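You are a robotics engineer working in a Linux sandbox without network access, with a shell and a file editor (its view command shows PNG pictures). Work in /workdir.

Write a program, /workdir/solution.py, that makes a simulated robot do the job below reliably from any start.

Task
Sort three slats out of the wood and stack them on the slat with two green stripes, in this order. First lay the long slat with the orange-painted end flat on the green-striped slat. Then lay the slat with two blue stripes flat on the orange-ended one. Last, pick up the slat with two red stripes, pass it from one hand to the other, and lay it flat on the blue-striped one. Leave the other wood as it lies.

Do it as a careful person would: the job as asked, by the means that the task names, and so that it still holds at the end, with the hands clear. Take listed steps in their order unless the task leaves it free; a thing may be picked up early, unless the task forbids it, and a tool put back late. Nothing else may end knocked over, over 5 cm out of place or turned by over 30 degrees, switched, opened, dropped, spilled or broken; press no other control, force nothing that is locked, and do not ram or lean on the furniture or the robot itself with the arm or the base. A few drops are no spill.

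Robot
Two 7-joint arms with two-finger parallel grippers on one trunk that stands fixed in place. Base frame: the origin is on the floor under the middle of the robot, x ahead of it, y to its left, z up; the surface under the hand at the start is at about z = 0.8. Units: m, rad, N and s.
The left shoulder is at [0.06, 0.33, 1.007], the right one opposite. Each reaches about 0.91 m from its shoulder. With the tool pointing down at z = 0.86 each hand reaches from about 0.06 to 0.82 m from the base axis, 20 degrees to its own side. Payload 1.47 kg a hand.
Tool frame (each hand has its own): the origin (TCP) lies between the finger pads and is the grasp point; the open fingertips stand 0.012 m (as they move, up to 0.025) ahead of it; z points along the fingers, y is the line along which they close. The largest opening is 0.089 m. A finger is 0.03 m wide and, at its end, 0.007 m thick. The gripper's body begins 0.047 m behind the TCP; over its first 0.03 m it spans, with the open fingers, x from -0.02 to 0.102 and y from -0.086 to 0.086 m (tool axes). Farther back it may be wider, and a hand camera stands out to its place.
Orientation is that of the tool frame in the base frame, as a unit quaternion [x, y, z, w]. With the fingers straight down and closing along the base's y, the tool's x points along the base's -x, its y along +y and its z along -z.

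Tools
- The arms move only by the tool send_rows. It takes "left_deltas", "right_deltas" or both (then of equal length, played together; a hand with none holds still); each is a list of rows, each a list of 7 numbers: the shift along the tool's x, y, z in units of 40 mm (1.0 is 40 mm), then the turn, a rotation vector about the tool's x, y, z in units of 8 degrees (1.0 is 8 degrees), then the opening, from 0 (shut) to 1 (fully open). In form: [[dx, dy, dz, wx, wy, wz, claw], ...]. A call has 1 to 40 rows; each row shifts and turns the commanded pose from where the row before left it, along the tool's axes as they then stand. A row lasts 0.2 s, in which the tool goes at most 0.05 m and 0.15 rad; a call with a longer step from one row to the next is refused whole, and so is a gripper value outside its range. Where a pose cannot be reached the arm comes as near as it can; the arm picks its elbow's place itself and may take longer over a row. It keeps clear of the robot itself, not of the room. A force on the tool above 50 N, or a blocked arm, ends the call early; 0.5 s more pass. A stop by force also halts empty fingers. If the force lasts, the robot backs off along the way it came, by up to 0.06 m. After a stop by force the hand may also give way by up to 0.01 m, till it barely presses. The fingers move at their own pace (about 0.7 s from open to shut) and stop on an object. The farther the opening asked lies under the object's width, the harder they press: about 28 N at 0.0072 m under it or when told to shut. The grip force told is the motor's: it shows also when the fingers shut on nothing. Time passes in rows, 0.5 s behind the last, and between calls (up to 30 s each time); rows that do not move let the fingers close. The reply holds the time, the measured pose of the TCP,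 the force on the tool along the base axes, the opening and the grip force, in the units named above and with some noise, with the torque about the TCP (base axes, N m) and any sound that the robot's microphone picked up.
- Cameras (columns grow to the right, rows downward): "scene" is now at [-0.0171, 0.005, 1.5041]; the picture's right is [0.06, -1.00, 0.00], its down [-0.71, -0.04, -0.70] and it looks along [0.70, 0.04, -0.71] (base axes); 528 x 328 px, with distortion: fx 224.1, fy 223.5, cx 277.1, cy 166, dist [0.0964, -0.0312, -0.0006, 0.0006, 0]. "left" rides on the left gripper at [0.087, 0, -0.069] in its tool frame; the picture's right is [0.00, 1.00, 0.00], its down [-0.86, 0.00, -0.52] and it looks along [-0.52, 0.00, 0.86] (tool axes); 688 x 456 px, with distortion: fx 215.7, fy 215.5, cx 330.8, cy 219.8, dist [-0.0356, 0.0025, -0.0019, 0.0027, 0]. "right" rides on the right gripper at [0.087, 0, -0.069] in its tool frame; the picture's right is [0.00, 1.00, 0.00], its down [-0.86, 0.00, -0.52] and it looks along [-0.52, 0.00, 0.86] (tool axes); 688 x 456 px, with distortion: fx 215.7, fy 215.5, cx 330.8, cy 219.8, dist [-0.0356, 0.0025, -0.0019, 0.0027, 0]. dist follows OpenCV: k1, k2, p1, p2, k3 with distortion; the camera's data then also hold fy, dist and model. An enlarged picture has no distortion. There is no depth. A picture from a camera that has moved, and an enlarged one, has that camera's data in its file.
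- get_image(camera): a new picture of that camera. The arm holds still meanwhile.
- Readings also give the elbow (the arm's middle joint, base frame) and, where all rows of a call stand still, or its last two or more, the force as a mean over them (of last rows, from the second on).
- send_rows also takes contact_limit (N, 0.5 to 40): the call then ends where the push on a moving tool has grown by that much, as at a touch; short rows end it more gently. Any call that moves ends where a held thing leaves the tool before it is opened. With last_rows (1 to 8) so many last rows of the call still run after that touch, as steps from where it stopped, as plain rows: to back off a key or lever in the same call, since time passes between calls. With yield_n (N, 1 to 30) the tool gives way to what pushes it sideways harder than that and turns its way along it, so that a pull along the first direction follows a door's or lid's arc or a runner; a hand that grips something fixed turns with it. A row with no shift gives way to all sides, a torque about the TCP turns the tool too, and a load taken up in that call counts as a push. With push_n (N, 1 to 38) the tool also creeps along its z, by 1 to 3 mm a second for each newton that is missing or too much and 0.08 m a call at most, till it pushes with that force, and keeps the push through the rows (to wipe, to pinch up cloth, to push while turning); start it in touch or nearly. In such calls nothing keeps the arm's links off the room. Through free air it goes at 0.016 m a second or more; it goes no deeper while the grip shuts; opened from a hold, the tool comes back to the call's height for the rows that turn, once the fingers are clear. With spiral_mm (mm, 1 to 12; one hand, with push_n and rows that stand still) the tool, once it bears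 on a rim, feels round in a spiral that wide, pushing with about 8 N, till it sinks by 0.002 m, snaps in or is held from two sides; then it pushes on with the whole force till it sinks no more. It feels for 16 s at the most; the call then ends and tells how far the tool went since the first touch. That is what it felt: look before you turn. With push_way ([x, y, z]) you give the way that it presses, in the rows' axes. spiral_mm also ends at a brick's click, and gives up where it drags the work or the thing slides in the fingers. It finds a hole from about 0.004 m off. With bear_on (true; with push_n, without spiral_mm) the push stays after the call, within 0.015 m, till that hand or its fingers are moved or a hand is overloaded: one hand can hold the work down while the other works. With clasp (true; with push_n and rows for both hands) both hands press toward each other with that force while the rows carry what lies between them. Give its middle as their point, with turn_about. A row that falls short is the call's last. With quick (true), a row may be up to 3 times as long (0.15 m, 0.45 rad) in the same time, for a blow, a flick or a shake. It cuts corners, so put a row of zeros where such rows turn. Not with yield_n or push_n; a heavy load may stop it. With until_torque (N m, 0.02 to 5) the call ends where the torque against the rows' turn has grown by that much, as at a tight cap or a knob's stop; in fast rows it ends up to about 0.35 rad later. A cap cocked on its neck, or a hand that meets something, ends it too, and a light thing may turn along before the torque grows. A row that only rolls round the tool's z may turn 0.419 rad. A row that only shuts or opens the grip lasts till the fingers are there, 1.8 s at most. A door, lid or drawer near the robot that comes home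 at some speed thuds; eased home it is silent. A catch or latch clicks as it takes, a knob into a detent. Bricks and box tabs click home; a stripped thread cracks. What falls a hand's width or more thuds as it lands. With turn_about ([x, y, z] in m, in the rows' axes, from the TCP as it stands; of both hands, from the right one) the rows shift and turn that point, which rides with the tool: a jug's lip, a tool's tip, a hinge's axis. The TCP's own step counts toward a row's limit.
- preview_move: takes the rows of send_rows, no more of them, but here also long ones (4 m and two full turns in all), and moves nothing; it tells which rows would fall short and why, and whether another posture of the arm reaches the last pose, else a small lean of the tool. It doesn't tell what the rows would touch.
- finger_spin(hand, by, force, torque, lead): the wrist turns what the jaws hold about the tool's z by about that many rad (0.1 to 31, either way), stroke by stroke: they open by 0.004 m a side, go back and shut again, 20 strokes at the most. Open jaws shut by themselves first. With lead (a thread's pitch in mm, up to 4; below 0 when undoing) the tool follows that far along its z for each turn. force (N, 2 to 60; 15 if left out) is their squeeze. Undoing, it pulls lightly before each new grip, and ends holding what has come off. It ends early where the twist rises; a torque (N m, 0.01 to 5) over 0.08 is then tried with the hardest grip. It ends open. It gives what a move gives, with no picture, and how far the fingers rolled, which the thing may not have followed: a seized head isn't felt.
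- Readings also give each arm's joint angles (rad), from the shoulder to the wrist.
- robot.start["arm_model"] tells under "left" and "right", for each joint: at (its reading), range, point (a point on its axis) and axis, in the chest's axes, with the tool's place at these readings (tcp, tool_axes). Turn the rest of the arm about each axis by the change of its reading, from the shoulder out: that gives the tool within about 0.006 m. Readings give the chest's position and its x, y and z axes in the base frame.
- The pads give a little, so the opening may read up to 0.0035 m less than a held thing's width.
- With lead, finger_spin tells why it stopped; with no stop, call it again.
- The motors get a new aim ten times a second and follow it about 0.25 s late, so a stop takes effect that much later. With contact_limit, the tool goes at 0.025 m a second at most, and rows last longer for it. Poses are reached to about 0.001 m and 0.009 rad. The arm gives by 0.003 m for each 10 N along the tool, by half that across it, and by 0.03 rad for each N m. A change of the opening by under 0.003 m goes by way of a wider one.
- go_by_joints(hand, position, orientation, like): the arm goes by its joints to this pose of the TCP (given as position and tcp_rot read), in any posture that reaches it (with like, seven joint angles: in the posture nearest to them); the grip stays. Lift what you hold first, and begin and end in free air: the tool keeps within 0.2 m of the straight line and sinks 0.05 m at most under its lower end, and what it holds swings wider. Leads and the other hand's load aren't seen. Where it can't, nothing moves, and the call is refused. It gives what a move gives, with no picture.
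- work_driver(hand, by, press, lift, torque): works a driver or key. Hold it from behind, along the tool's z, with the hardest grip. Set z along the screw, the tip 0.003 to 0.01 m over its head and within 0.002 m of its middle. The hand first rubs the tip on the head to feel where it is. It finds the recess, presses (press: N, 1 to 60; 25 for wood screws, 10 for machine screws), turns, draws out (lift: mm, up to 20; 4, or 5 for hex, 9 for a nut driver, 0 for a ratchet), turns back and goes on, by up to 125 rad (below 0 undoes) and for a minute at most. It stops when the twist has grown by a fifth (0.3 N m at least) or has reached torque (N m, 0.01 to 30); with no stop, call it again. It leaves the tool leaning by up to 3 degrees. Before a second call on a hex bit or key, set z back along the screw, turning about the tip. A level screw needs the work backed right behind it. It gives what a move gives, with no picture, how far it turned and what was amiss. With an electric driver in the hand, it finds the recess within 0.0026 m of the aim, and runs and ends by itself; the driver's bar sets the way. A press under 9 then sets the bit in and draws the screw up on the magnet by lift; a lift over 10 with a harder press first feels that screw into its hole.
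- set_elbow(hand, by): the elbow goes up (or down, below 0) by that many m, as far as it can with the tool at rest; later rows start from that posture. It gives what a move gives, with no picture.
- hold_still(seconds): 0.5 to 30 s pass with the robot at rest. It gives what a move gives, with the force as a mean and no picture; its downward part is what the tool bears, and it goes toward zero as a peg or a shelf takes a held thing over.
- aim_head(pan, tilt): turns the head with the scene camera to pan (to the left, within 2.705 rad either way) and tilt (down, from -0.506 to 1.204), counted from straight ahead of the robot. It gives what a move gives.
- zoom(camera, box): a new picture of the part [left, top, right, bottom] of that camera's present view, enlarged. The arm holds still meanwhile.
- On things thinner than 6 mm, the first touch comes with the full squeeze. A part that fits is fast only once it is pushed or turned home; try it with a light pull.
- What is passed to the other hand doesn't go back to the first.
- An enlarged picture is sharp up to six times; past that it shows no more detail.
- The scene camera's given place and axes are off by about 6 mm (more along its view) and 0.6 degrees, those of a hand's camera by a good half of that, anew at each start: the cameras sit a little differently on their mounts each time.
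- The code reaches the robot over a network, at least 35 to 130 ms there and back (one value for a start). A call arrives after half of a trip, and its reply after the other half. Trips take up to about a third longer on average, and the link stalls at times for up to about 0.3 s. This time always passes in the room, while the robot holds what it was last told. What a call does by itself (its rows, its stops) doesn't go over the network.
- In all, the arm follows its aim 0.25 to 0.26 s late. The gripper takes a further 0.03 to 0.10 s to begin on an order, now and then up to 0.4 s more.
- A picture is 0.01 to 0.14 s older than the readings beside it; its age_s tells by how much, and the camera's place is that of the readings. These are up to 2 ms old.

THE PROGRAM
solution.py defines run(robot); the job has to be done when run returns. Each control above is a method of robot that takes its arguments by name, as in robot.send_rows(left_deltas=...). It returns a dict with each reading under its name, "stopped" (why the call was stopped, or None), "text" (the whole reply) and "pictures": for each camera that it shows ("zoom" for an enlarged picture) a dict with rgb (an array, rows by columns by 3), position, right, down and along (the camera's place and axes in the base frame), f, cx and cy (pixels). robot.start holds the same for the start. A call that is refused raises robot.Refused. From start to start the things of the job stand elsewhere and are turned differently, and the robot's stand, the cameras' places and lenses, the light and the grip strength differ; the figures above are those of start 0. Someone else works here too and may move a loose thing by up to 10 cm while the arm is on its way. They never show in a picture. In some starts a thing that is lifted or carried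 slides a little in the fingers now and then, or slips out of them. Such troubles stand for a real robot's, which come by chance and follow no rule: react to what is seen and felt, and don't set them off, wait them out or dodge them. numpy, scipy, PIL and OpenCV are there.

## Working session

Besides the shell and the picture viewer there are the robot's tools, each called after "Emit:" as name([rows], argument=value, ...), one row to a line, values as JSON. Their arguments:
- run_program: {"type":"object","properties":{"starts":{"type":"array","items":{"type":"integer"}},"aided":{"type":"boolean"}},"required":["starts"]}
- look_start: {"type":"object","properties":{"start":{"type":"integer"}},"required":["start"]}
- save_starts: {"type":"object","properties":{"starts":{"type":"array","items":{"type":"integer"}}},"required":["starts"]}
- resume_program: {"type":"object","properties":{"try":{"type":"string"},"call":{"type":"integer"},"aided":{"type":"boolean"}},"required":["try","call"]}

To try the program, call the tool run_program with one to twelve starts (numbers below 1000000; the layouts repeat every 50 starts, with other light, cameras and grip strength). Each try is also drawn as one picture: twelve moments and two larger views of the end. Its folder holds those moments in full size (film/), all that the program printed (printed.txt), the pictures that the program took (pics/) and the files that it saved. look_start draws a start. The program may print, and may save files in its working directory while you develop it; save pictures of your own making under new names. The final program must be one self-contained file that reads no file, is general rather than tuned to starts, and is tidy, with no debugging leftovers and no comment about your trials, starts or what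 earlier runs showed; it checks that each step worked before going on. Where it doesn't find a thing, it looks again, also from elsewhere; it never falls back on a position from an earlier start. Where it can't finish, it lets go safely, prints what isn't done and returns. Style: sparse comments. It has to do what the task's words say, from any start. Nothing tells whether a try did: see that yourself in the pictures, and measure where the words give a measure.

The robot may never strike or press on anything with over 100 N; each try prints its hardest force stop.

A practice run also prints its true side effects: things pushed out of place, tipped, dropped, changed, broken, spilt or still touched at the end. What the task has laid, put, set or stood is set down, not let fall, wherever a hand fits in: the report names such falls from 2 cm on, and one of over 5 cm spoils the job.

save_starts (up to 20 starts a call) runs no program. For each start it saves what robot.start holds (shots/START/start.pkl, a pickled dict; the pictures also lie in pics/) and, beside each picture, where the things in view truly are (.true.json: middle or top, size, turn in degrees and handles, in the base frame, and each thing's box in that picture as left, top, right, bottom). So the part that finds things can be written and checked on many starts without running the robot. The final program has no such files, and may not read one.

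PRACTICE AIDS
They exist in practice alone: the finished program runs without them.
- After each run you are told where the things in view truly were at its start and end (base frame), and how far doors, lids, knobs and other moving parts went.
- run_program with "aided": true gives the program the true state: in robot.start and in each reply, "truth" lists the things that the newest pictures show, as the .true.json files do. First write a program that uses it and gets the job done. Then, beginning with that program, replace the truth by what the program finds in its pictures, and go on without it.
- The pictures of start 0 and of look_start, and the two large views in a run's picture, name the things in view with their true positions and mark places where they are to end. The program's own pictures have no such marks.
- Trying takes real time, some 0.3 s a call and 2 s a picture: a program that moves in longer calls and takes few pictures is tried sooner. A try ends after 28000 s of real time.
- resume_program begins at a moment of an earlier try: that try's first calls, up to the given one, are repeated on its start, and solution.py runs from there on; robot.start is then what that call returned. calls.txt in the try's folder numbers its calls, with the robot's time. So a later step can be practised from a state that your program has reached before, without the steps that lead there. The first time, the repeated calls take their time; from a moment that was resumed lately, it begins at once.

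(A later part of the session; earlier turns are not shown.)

Emit:
run_program(starts=[74,75,76,77,78,79,100,101,102,103,117,119], aided=true)

```text
start 74: the program ran to its end; ended at 391 s after 181 calls; force stops 0; side effects: none; picture: runs/021_start74/film.png
truly, at the start (base frame, m): orange-ended slat middle [0.657, 0.393, 0.853], turned 25.0 degrees; green-marked slat middle [0.378, -0.127, 0.807], turned 94.0 degrees; blue-marked slat middle [0.664, -0.382, 0.807], turned -67.0 degrees; red-marked slat middle [0.722, -0.341, 0.807], turned -67.0 degrees; blue-ended offcut middle [0.628, -0.025, 0.807], turned 22.0 degrees; wooden offcut middle [0.644, -0.07, 0.807], turned 23.0 degrees; wooden slat middle [0.542, 0.11, 0.816], turned -112.0 degrees; wooden slat middle [0.697, -0.092, 0.822], turned -69.0 degrees; wooden slat middle [0.468, 0.563, 0.808], turned -7.0 degrees; wooden slat middle [0.524, 0.621, 0.808], turned -6.0 degrees; green-ended offcut middle [0.522, 0.201, 0.835], turned -96.0 degrees; wooden slat middle [0.512, 0.498, 0.808], turned -7.0 degrees; white-ended offcut middle [0.554, 0.513, 0.823], turned -98.0 degrees; wooden slat middle [0.787, -0.176, 0.807], turned -77.0 degrees; wooden slat middle [0.764, 0.072, 0.834], turned -67.0 degrees; wooden offcut middle [0.808, -0.038, 0.822], turned -69.0 degrees
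truly, at the end (base frame, m): orange-ended slat middle [0.377, -0.137, 0.822], turned 94.0 degrees; green-marked slat middle [0.378, -0.127, 0.807], turned 94.0 degrees; blue-marked slat middle [0.379, -0.144, 0.837], turned -86.0 degrees; red-marked slat middle [0.378, -0.144, 0.852], turned -86.0 degrees; wooden slat middle [0.468, 0.563, 0.808], turned -7.0 degrees; wooden slat middle [0.524, 0.621, 0.808], turned -6.0 degrees; wooden slat middle [0.512, 0.498, 0.808], turned -7.0 degrees; white-ended offcut middle [0.554, 0.513, 0.823], turned -98.0 degrees; wood crumb middle [0.584, -0.589, 0.802], turned -68.0 degrees; wooden slat middle [0.516, 0.356, 0.822], turned 17.0 degrees; wood crumb middle [0.603, -0.644, 0.802], turned 63.0 degrees; wood crumb middle [0.622, -0.61, 0.802], turned -65.0 degrees; wood crumb middle [0.646, -0.589, 0.802], turned -40.0 degrees
Trying again: the orange-ended slat slipped out of the left hand.
The orange-ended slat lies on the green-striped slat.
Trying again: the blue-striped slat slipped out of the right hand.
The blue-striped slat lies on the orange-ended slat.
Trying again: the red-striped slat slipped out of the right hand.
The red-striped slat has passed from the right hand to the left.
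The red-striped slat lies on the blue-striped slat.

start 75: the program ran to its end; ended at 432 s after 196 calls; force stops 0; side effects: none; picture: runs/021_start75/film.png
truly, at the start (base frame, m): orange-ended slat middle [0.707, 0.443, 0.853], turned 25.0 degrees; green-marked slat middle [0.354, -0.09, 0.807], turned -86.0 degrees; blue-marked slat middle [0.714, -0.332, 0.807], turned -67.0 degrees; red-marked slat middle [0.772, -0.291, 0.807], turned -67.0 degrees; green-ended offcut middle [0.572, 0.251, 0.835], turned -96.0 degrees; wooden slat middle [0.562, 0.312, 0.807], turned 26.0 degrees; wooden slat middle [0.566, 0.406, 0.822], turned 17.0 degrees; wooden offcut middle [0.523, 0.388, 0.807], turned 16.0 degrees; wooden slat middle [0.689, 0.404, 0.839], turned 21.0 degrees; wooden slat middle [0.592, 0.16, 0.816], turned -112.0 degrees; wooden slat middle [0.562, 0.548, 0.808], turned -7.0 degrees; white-ended offcut middle [0.604, 0.563, 0.823], turned -98.0 degrees; wooden slat middle [0.765, 0.444, 0.807], turned -10.0 degrees; wooden offcut middle [0.801, 0.344, 0.807], turned 13.0 degrees; wooden slat middle [0.518, 0.613, 0.808], turned -7.0 degrees; wooden offcut middle [0.694, -0.02, 0.807], turned 23.0 degrees
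truly, at the end (base frame, m): orange-ended slat middle [0.354, -0.094, 0.822], turned 94.0 degrees; green-marked slat middle [0.354, -0.09, 0.807], turned -86.0 degrees; blue-marked slat middle [0.355, -0.095, 0.837], turned -86.0 degrees; red-marked slat middle [0.354, -0.097, 0.852], turned -86.0 degrees; wooden slat middle [0.518, 0.613, 0.808], turned -7.0 degrees; wooden slat middle [0.562, 0.548, 0.808], turned -7.0 degrees; wooden slat middle [0.574, 0.671, 0.808], turned -6.0 degrees; white-ended offcut middle [0.604, 0.563, 0.823], turned -98.0 degrees; wooden offcut middle [0.523, 0.388, 0.807], turned 16.0 degrees; wooden slat middle [0.566, 0.406, 0.822], turned 17.0 degrees; wood crumb middle [0.634, -0.539, 0.802], turned -68.0 degrees; wood crumb middle [0.653, -0.594, 0.802], turned 63.0 degrees
Trying again: the orange-ended slat slipped out of the left hand.
The orange-ended slat lies on the green-striped slat.
Trying again: the blue-striped slat slipped out of the right hand.
The blue-striped slat lies on the orange-ended slat.
Trying again: the red-striped slat slipped out of the right hand.
The red-striped slat has passed from the right hand to the left.
Trying again: the red-striped slat slipped out of the left hand.
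The red-striped slat lies on the blue-striped slat.

start 76: the program ran to its end; ended at 380 s after 182 calls; force stops 0; side effects: none; picture: runs/021_start76/film.png
truly, at the start (base frame, m): orange-ended slat middle [0.707, 0.343, 0.853], turned 25.0 degrees; green-marked slat middle [0.375, -0.16, 0.807], turned 87.0 degrees; blue-marked slat middle [0.714, -0.432, 0.807], turned -67.0 degrees; red-marked slat middle [0.772, -0.391, 0.807], turned -67.0 degrees; wooden slat middle [0.518, 0.513, 0.808], turned -7.0 degrees; wooden slat middle [0.574, 0.571, 0.808], turned -6.0 degrees; wooden slat middle [0.562, 0.448, 0.808], turned -7.0 degrees; wooden slat middle [0.592, 0.06, 0.816], turned -112.0 degrees; white-ended offcut middle [0.604, 0.463, 0.823], turned -98.0 degrees; green-ended offcut middle [0.572, 0.152, 0.835], turned -96.0 degrees; wooden slat middle [0.582, 0.855, 0.829], turned -172.0 degrees; blue-ended offcut middle [0.678, -0.075, 0.807], turned 22.0 degrees; wooden slat middle [0.544, 0.898, 0.829], turned -172.0 degrees; wooden slat middle [0.586, 0.872, 0.83], turned -172.0 degrees; wooden offcut middle [0.694, -0.12, 0.807], turned 23.0 degrees
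truly, at the end (base frame, m): orange-ended slat middle [0.377, -0.157, 0.822], turned 87.0 degrees; green-marked slat middle [0.375, -0.16, 0.807], turned 86.0 degrees; blue-marked slat middle [0.376, -0.156, 0.837], turned -93.0 degrees; red-marked slat middle [0.377, -0.158, 0.852], turned -93.0 degrees; wooden slat middle [0.518, 0.513, 0.808], turned -7.0 degrees; wooden slat middle [0.574, 0.571, 0.808], turned -6.0 degrees; wooden slat middle [0.562, 0.448, 0.808], turned -7.0 degrees; white-ended offcut middle [0.604, 0.463, 0.823], turned -98.0 degrees; wood crumb middle [0.634, -0.638, 0.802], turned -68.0 degrees
The orange-ended slat lies on the green-striped slat.
Trying again: the blue-striped slat slipped out of the right hand.
The blue-striped slat lies on the orange-ended slat.
Trying again: the red-striped slat slipped out of the right hand.
The red-striped slat has passed from the right hand to the left.
Trying again: the red-striped slat slipped out of the left hand.
The red-striped slat lies on the blue-striped slat.

start 77: the program ran to its end; ended at 442 s after 198 calls; force stops 0; side effects: none; picture: runs/021_start77/film.png
truly, at the start (base frame, m): orange-ended slat middle [0.657, 0.343, 0.853], turned 25.0 degrees; green-marked slat middle [0.327, -0.215, 0.807], turned -95.0 degrees; blue-marked slat middle [0.664, -0.432, 0.807], turned -67.0 degrees; red-marked slat middle [0.722, -0.391, 0.807], turned -67.0 degrees; wooden slat middle [0.468, 0.513, 0.808], turned -7.0 degrees; wooden slat middle [0.524, 0.571, 0.808], turned -6.0 degrees; wooden slat middle [0.512, 0.448, 0.808], turned -7.0 degrees; white-ended offcut middle [0.554, 0.463, 0.823], turned -98.0 degrees; wooden slat middle [0.542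, 0.06, 0.816], turned -112.0 degrees; blue-ended offcut middle [0.628, -0.075, 0.807], turned 22.0 degrees; wooden slat middle [0.532, 0.855, 0.829], turned -172.0 degrees; wooden offcut middle [0.644, -0.12, 0.807], turned 23.0 degrees; wooden slat middle [0.536, 0.872, 0.83], turned -172.0 degrees; wooden slat middle [0.494, 0.898, 0.829], turned -172.0 degrees; green-ended offcut middle [0.522, 0.151, 0.835], turned -96.0 degrees; wooden slat middle [0.549, 0.89, 0.83], turned -172.0 degrees
truly, at the end (base frame, m): orange-ended slat middle [0.328, -0.22, 0.822], turned 84.0 degrees; green-marked slat middle [0.327, -0.215, 0.807], turned -95.0 degrees; blue-marked slat middle [0.324, -0.223, 0.837], turned -97.0 degrees; red-marked slat middle [0.329, -0.227, 0.852], turned -95.0 degrees; wooden slat middle [0.468, 0.513, 0.808], turned -7.0 degrees; wooden slat middle [0.524, 0.571, 0.808], turned -6.0 degrees; wooden slat middle [0.512, 0.448, 0.808], turned -7.0 degrees; white-ended offcut middle [0.554, 0.463, 0.823], turned -98.0 degrees; wood crumb middle [0.584, -0.639, 0.802], turned -68.0 degrees; wood crumb middle [0.603, -0.694, 0.802], turned 63.0 degrees; wooden slat middle [0.532, 0.855, 0.829], turned -172.0 degrees; wood crumb middle [0.622, -0.66, 0.802], turned -65.0 degrees; wooden slat middle [0.494, 0.898, 0.829], turned -172.0 degrees; wooden slat middle [0.536, 0.872, 0.83], turned -172.0 degrees; wooden slat middle [0.516, 0.306, 0.822], turned 17.0 degrees; wood crumb middle [0.646, -0.639, 0.802], turned -40.0 degrees
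Trying again: the orange-ended slat slipped out of the left hand.
The orange-ended slat lies on the green-striped slat.
The blue-striped slat lies on the orange-ended slat.
Trying again: the red-striped slat slipped out of the right hand.
The red-striped slat has passed from the right hand to the left.
Trying again: the red-striped slat slipped out of the left hand.
The red-striped slat lies on the blue-striped slat.

start 78: the program ran to its end; ended at 479 s after 225 calls; force stops 0; side effects: none; picture: runs/021_start78/film.png
truly, at the start (base frame, m): orange-ended slat middle [0.707, 0.343, 0.853], turned 25.0 degrees; green-marked slat middle [0.369, -0.189, 0.807], turned 96.0 degrees; blue-marked slat middle [0.714, -0.432, 0.807], turned -67.0 degrees; red-marked slat middle [0.772, -0.391, 0.807], turned -67.0 degrees; wooden slat middle [0.518, 0.513, 0.808], turned -7.0 degrees; wooden slat middle [0.574, 0.571, 0.808], turned -6.0 degrees; wooden slat middle [0.562, 0.448, 0.808], turned -7.0 degrees; white-ended offcut middle [0.604, 0.463, 0.823], turned -98.0 degrees; wooden offcut middle [0.694, -0.12, 0.807], turned 23.0 degrees; blue-ended offcut middle [0.678, -0.075, 0.807], turned 22.0 degrees; wooden slat middle [0.592, 0.06, 0.816], turned -112.0 degrees; wooden slat middle [0.582, 0.855, 0.829], turned -172.0 degrees; wooden slat middle [0.747, -0.142, 0.822], turned -69.0 degrees; wooden slat middle [0.544, 0.898, 0.829], turned -172.0 degrees; wooden slat middle [0.586, 0.872, 0.83], turned -172.0 degrees; wooden slat middle [0.599, 0.89, 0.83], turned -172.0 degrees
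truly, at the end (base frame, m): orange-ended slat middle [0.37, -0.19, 0.822], turned -84.0 degrees; green-marked slat middle [0.369, -0.189, 0.807], turned 96.0 degrees; blue-marked slat middle [0.37, -0.19, 0.837], turned -84.0 degrees; red-marked slat middle [0.37, -0.191, 0.852], turned -85.0 degrees; wooden slat middle [0.518, 0.513, 0.808], turned -7.0 degrees; wooden slat middle [0.574, 0.571, 0.808], turned -6.0 degrees; wooden slat middle [0.562, 0.448, 0.808], turned -7.0 degrees; white-ended offcut middle [0.604, 0.463, 0.823], turned -98.0 degrees; wood crumb middle [0.634, -0.639, 0.802], turned -68.0 degrees
Trying again: the orange-ended slat slipped out of the left hand.
The orange-ended slat lies on the green-striped slat.
Trying again: the blue-striped slat slipped out of the right hand.
Trying again: the blue-striped slat slipped out of the right hand.
Trying again: the blue-striped slat slipped out of the right hand.
Trying again: the blue-striped slat slipped out of the right hand.
The blue-striped slat lies on the orange-ended slat.
Trying again: the red-striped slat slipped out of the right hand.
The red-striped slat has passed from the right hand to the left.
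The red-striped slat lies on the blue-striped slat.

start 79: the program ran to its end; ended at 404 s after 181 calls; force stops 0; side effects: none; picture: runs/021_start79/film.png
truly, at the start (base frame, m): orange-ended slat middle [0.757, 0.443, 0.853], turned 25.0 degrees; green-marked slat middle [0.436, -0.087, 0.807], turned -92.0 degrees; blue-marked slat middle [0.764, -0.332, 0.807], turned -67.0 degrees; red-marked slat middle [0.822, -0.291, 0.807], turned -67.0 degrees; wooden slat middle [0.568, 0.613, 0.808], turned -7.0 degrees; wooden slat middle [0.624, 0.671, 0.808], turned -6.0 degrees; wooden slat middle [0.612, 0.548, 0.808], turned -7.0 degrees; white-ended offcut middle [0.654, 0.563, 0.823], turned -98.0 degrees
truly, at the end (base frame, m): orange-ended slat middle [0.436, -0.095, 0.822], turned 88.0 degrees; green-marked slat middle [0.436, -0.087, 0.807], turned -92.0 degrees; blue-marked slat middle [0.436, -0.093, 0.837], turned -92.0 degrees; red-marked slat middle [0.436, -0.096, 0.852], turned -92.0 degrees; wooden slat middle [0.568, 0.613, 0.808], turned -7.0 degrees; wooden slat middle [0.612, 0.548, 0.808], turned -7.0 degrees; wooden slat middle [0.624, 0.671, 0.808], turned -6.0 degrees; white-ended offcut middle [0.654, 0.563, 0.823], turned -98.0 degrees; wooden slat middle [0.616, 0.406, 0.822], turned 17.0 degrees
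Trying again: the orange-ended slat slipped out of the left hand.
The orange-ended slat lies on the green-striped slat.
Trying again: the blue-striped slat slipped out of the right hand.
The blue-striped slat lies on the orange-ended slat.
Trying again: the red-striped slat slipped out of the right hand.
The red-striped slat has passed from the right hand to the left.
The red-striped slat lies on the blue-striped slat.

start 100: the program ran to its end; ended at 467 s after 220 calls; force stops 0; side effects: none; picture: runs/021_start100/film.png
truly, at the start (base frame, m): orange-ended slat middle [0.707, 0.443, 0.853], turned 25.0 degrees; green-marked slat middle [0.404, -0.101, 0.807], turned 79.0 degrees; blue-marked slat middle [0.714, -0.332, 0.807], turned -67.0 degrees; red-marked slat middle [0.772, -0.291, 0.807], turned -67.0 degrees; wooden offcut middle [0.694, -0.02, 0.807], turned 23.0 degrees; blue-ended offcut middle [0.678, 0.025, 0.807], turned 22.0 degrees; wooden slat middle [0.592, 0.16, 0.816], turned -112.0 degrees; wooden slat middle [0.747, -0.042, 0.822], turned -69.0 degrees; wooden slat middle [0.518, 0.613, 0.808], turned -7.0 degrees; wooden slat middle [0.574, 0.671, 0.808], turned -6.0 degrees; wooden slat middle [0.562, 0.548, 0.808], turned -7.0 degrees; green-ended offcut middle [0.572, 0.252, 0.835], turned -96.0 degrees; white-ended offcut middle [0.604, 0.563, 0.823], turned -98.0 degrees; wooden slat middle [0.838, -0.126, 0.807], turned -77.0 degrees
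truly, at the end (base frame, m): orange-ended slat middle [0.399, -0.114, 0.822], turned 80.0 degrees; green-marked slat middle [0.404, -0.101, 0.807], turned 80.0 degrees; blue-marked slat middle [0.399, -0.112, 0.837], turned -100.0 degrees; red-marked slat middle [0.401, -0.112, 0.852], turned -101.0 degrees; wooden slat middle [0.518, 0.613, 0.808], turned -7.0 degrees; wooden slat middle [0.562, 0.548, 0.808], turned -7.0 degrees; wooden slat middle [0.574, 0.671, 0.808], turned -6.0 degrees; white-ended offcut middle [0.604, 0.563, 0.823], turned -98.0 degrees; wooden offcut middle [0.523, 0.388, 0.807], turned 16.0 degrees; wooden slat middle [0.566, 0.406, 0.822], turned 17.0 degrees; wood crumb middle [0.634, -0.538, 0.802], turned -68.0 degrees; wood crumb middle [0.654, -0.594, 0.802], turned 63.0 degrees
Trying again: the orange-ended slat slipped out of the left hand.
The orange-ended slat lies on the green-striped slat.
Trying again: the blue-striped slat slipped out of the right hand.
The blue-striped slat lies on the orange-ended slat.
Trying again: the red-striped slat slipped out of the right hand.
The red-striped slat has passed from the right hand to the left.
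Trying again: the red-striped slat slipped out of the left hand.
The red-striped slat lies on the blue-striped slat.

start 101: the program ran to its end; ended at 636 s after 288 calls; force stops 0; side effects: none; picture: runs/021_start101/film.png
truly, at the start (base frame, m): orange-ended slat middle [0.707, 0.393, 0.853], turned 25.0 degrees; green-marked slat middle [0.417, -0.121, 0.807], turned -91.0 degrees; blue-marked slat middle [0.714, -0.382, 0.807], turned -67.0 degrees; red-marked slat middle [0.772, -0.341, 0.807], turned -67.0 degrees; wooden slat middle [0.518, 0.563, 0.808], turned -7.0 degrees; wooden slat middle [0.574, 0.621, 0.808], turned -6.0 degrees; wooden slat middle [0.562, 0.498, 0.808], turned -7.0 degrees; white-ended offcut middle [0.604, 0.513, 0.823], turned -98.0 degrees
truly, at the end (base frame, m): orange-ended slat middle [0.418, -0.121, 0.822], turned 89.0 degrees; green-marked slat middle [0.417, -0.121, 0.807], turned -91.0 degrees; blue-marked slat middle [0.419, -0.123, 0.837], turned -91.0 degrees; red-marked slat middle [0.421, -0.126, 0.852], turned -92.0 degrees; wooden slat middle [0.518, 0.563, 0.808], turned -7.0 degrees; wooden slat middle [0.574, 0.621, 0.808], turned -6.0 degrees; wooden slat middle [0.562, 0.498, 0.808], turned -7.0 degrees; white-ended offcut middle [0.604, 0.513, 0.823], turned -98.0 degrees; wood crumb middle [0.634, -0.589, 0.802], turned -68.0 degrees; wooden offcut middle [0.523, 0.338, 0.807], turned 16.0 degrees; wooden slat middle [0.566, 0.356, 0.822], turned 17.0 degrees
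Trying again: the orange-ended slat slipped out of the left hand.
Trying again: the orange-ended slat slipped out of the left hand.
The orange-ended slat slid in the fingers; taking a new grip.
The orange-ended slat lies on the green-striped slat.
Trying again: the blue-striped slat slipped out of the right hand.
The blue-striped slat lies on the orange-ended slat.
The red-striped slat has passed from the right hand to the left.
Trying again: the red-striped slat slipped out of the left hand.
Trying again: the red-striped slat slipped out of the left hand.
The red-striped slat lies on the blue-striped slat.

start 102: the program ran to its end; ended at 435 s after 198 calls; force stops 0; side effects: none; picture: runs/021_start102/film.png
truly, at the start (base frame, m): orange-ended slat middle [0.757, 0.343, 0.853], turned 25.0 degrees; green-marked slat middle [0.463, -0.135, 0.807], turned 81.0 degrees; blue-marked slat middle [0.764, -0.432, 0.807], turned -67.0 degrees; red-marked slat middle [0.822, -0.391, 0.807], turned -67.0 degrees; wooden slat middle [0.568, 0.513, 0.808], turned -7.0 degrees; blue-ended offcut middle [0.728, -0.075, 0.807], turned 22.0 degrees; wooden offcut middle [0.744, -0.12, 0.807], turned 23.0 degrees; wooden slat middle [0.642, 0.06, 0.816], turned -112.0 degrees; wooden slat middle [0.624, 0.571, 0.808], turned -6.0 degrees; wooden slat middle [0.612, 0.448, 0.808], turned -7.0 degrees; wooden slat middle [0.797, -0.142, 0.822], turned -69.0 degrees; white-ended offcut middle [0.654, 0.463, 0.823], turned -98.0 degrees; green-ended offcut middle [0.622, 0.151, 0.835], turned -96.0 degrees
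truly, at the end (base frame, m): orange-ended slat middle [0.459, -0.142, 0.822], turned 81.0 degrees; green-marked slat middle [0.463, -0.135, 0.807], turned 81.0 degrees; blue-marked slat middle [0.46, -0.143, 0.837], turned -99.0 degrees; red-marked slat middle [0.459, -0.149, 0.852], turned -99.0 degrees; wooden slat middle [0.568, 0.513, 0.808], turned -7.0 degrees; wooden slat middle [0.624, 0.571, 0.808], turned -6.0 degrees; wooden slat middle [0.612, 0.448, 0.808], turned -7.0 degrees
Trying again: the orange-ended slat slipped out of the left hand.
The orange-ended slat lies on the green-striped slat.
Trying again: the blue-striped slat slipped out of the right hand.
The blue-striped slat lies on the orange-ended slat.
The red-striped slat has passed from the right hand to the left.
Trying again: the red-striped slat slipped out of the left hand.
The red-striped slat lies on the blue-striped slat.

start 103: the program ran to its end; ended at 491 s after 228 calls; force stops 0; side effects: none; picture: runs/021_start103/film.png
truly, at the start (base frame, m): orange-ended slat middle [0.757, 0.393, 0.853], turned 25.0 degrees; green-marked slat middle [0.398, -0.167, 0.807], turned 93.0 degrees; blue-marked slat middle [0.764, -0.382, 0.807], turned -67.0 degrees; red-marked slat middle [0.822, -0.341, 0.807], turned -67.0 degrees; wooden slat middle [0.642, 0.11, 0.816], turned -112.0 degrees; blue-ended offcut middle [0.728, -0.025, 0.807], turned 22.0 degrees; wooden slat middle [0.568, 0.563, 0.808], turned -7.0 degrees; wooden offcut middle [0.744, -0.07, 0.807], turned 23.0 degrees; wooden slat middle [0.624, 0.621, 0.808], turned -6.0 degrees; wooden slat middle [0.797, -0.092, 0.822], turned -69.0 degrees; green-ended offcut middle [0.622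, 0.201, 0.835], turned -96.0 degrees; wooden slat middle [0.612, 0.498, 0.808], turned -7.0 degrees; white-ended offcut middle [0.654, 0.513, 0.823], turned -98.0 degrees
truly, at the end (base frame, m): orange-ended slat middle [0.398, -0.155, 0.822], turned 93.0 degrees; green-marked slat middle [0.398, -0.167, 0.807], turned 93.0 degrees; blue-marked slat middle [0.393, -0.151, 0.837], turned -87.0 degrees; red-marked slat middle [0.4, -0.154, 0.852], turned -87.0 degrees; wooden slat middle [0.568, 0.563, 0.808], turned -7.0 degrees; wooden slat middle [0.624, 0.621, 0.808], turned -6.0 degrees; wooden slat middle [0.612, 0.498, 0.808], turned -7.0 degrees; white-ended offcut middle [0.654, 0.513, 0.823], turned -98.0 degrees
Trying again: the orange-ended slat slipped out of the left hand.
The orange-ended slat lies on the green-striped slat.
Trying again: the blue-striped slat slipped out of the right hand.
The blue-striped slat lies on the orange-ended slat.
Trying again: the red-striped slat slipped out of the right hand.
The red-striped slat has passed from the right hand to the left.
Trying again: the red-striped slat slipped out of the left hand.
Trying again: the red-striped slat slipped out of the left hand.
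The red-striped slat lies on the blue-striped slat.

start 117: the program ran to its end; ended at 517 s after 212 calls; force stops 0; side effects: none; picture: runs/021_start117/film.png
truly, at the start (base frame, m): orange-ended slat middle [0.757, 0.393, 0.853], turned 25.0 degrees; green-marked slat middle [0.473, -0.138, 0.807], turned 87.0 degrees; blue-marked slat middle [0.764, -0.382, 0.807], turned -67.0 degrees; red-marked slat middle [0.822, -0.341, 0.807], turned -67.0 degrees; blue-ended offcut middle [0.728, -0.025, 0.807], turned 22.0 degrees; wooden offcut middle [0.744, -0.07, 0.807], turned 23.0 degrees; wooden slat middle [0.568, 0.563, 0.808], turned -7.0 degrees; wooden slat middle [0.642, 0.11, 0.816], turned -112.0 degrees; wooden slat middle [0.797, -0.092, 0.822], turned -69.0 degrees; wooden slat middle [0.624, 0.621, 0.808], turned -6.0 degrees; wooden slat middle [0.612, 0.498, 0.808], turned -7.0 degrees; green-ended offcut middle [0.622, 0.201, 0.835], turned -96.0 degrees; white-ended offcut middle [0.654, 0.513, 0.823], turned -98.0 degrees
truly, at the end (base frame, m): orange-ended slat middle [0.473, -0.136, 0.822], turned 87.0 degrees; green-marked slat middle [0.473, -0.138, 0.807], turned 87.0 degrees; blue-marked slat middle [0.472, -0.136, 0.837], turned -93.0 degrees; red-marked slat middle [0.472, -0.143, 0.852], turned -93.0 degrees; wooden slat middle [0.568, 0.563, 0.808], turned -7.0 degrees; wooden slat middle [0.624, 0.621, 0.808], turned -6.0 degrees; wooden slat middle [0.612, 0.498, 0.808], turned -7.0 degrees; white-ended offcut middle [0.654, 0.513, 0.823], turned -98.0 degrees
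Trying again: the orange-ended slat slipped out of the left hand.
Trying again: the orange-ended slat slipped out of the left hand.
The orange-ended slat lies on the green-striped slat.
The blue-striped slat lies on the orange-ended slat.
Trying again: the red-striped slat slipped out of the right hand.
The red-striped slat has passed from the right hand to the left.
Trying again: the red-striped slat slipped out of the left hand.
The red-striped slat lies on the blue-striped slat.

start 119: the program ran to its end; ended at 520 s after 241 calls; force stops 0; side effects: none; picture: runs/021_start119/film.png
truly, at the start (base frame, m): orange-ended slat middle [0.657, 0.343, 0.853], turned 25.0 degrees; green-marked slat middle [0.288, -0.17, 0.807], turned 93.0 degrees; blue-marked slat middle [0.664, -0.432, 0.807], turned -67.0 degrees; red-marked slat middle [0.722, -0.391, 0.807], turned -67.0 degrees; wooden slat middle [0.468, 0.513, 0.808], turned -7.0 degrees; wooden slat middle [0.524, 0.571, 0.808], turned -6.0 degrees; wooden slat middle [0.512, 0.448, 0.808], turned -7.0 degrees; white-ended offcut middle [0.554, 0.463, 0.823], turned -98.0 degrees; wooden slat middle [0.532, 0.855, 0.829], turned -172.0 degrees; wooden slat middle [0.536, 0.872, 0.83], turned -172.0 degrees; wooden slat middle [0.494, 0.898, 0.829], turned -172.0 degrees; wooden slat middle [0.549, 0.89, 0.83], turned -172.0 degrees; wooden slat middle [0.542, 0.06, 0.816], turned -112.0 degrees; wooden slat middle [0.515, 0.918, 0.829], turned -172.0 degrees; blue-ended offcut middle [0.628, -0.075, 0.807], turned 22.0 degrees; wooden offcut middle [0.644, -0.12, 0.807], turned 23.0 degrees
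truly, at the end (base frame, m): orange-ended slat middle [0.287, -0.169, 0.822], turned -87.0 degrees; green-marked slat middle [0.288, -0.17, 0.807], turned 93.0 degrees; blue-marked slat middle [0.287, -0.17, 0.837], turned -87.0 degrees; red-marked slat middle [0.29, -0.17, 0.852], turned -87.0 degrees; wooden slat middle [0.468, 0.513, 0.808], turned -7.0 degrees; wooden slat middle [0.524, 0.571, 0.808], turned -6.0 degrees; wooden slat middle [0.512, 0.448, 0.808], turned -7.0 degrees; white-ended offcut middle [0.554, 0.463, 0.823], turned -98.0 degrees; wood crumb middle [0.584, -0.638, 0.802], turned -68.0 degrees; wood crumb middle [0.604, -0.694, 0.802], turned 63.0 degrees; wood crumb middle [0.622, -0.66, 0.802], turned -65.0 degrees; wooden slat middle [0.532, 0.855, 0.829], turned -172.0 degrees; wooden slat middle [0.494, 0.898, 0.829], turned -172.0 degrees; wooden slat middle [0.536, 0.872, 0.83], turned -172.0 degrees; wood crumb middle [0.646, -0.639, 0.802], turned -40.0 degrees; wooden slat middle [0.516, 0.306, 0.822], turned 17.0 degrees
Trying again: the orange-ended slat slipped out of the left hand.
The orange-ended slat lies on the green-striped slat.
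The blue-striped slat slid in the fingers; taking a new grip.
Trying again: the blue-striped slat slipped out of the right hand.
The blue-striped slat lies on the orange-ended slat.
Trying again: the red-striped slat slipped out of the right hand.
The red-striped slat has passed from the right hand to the left.
Trying again: the red-striped slat slipped out of the left hand.
The red-striped slat lies on the blue-striped slat.
```

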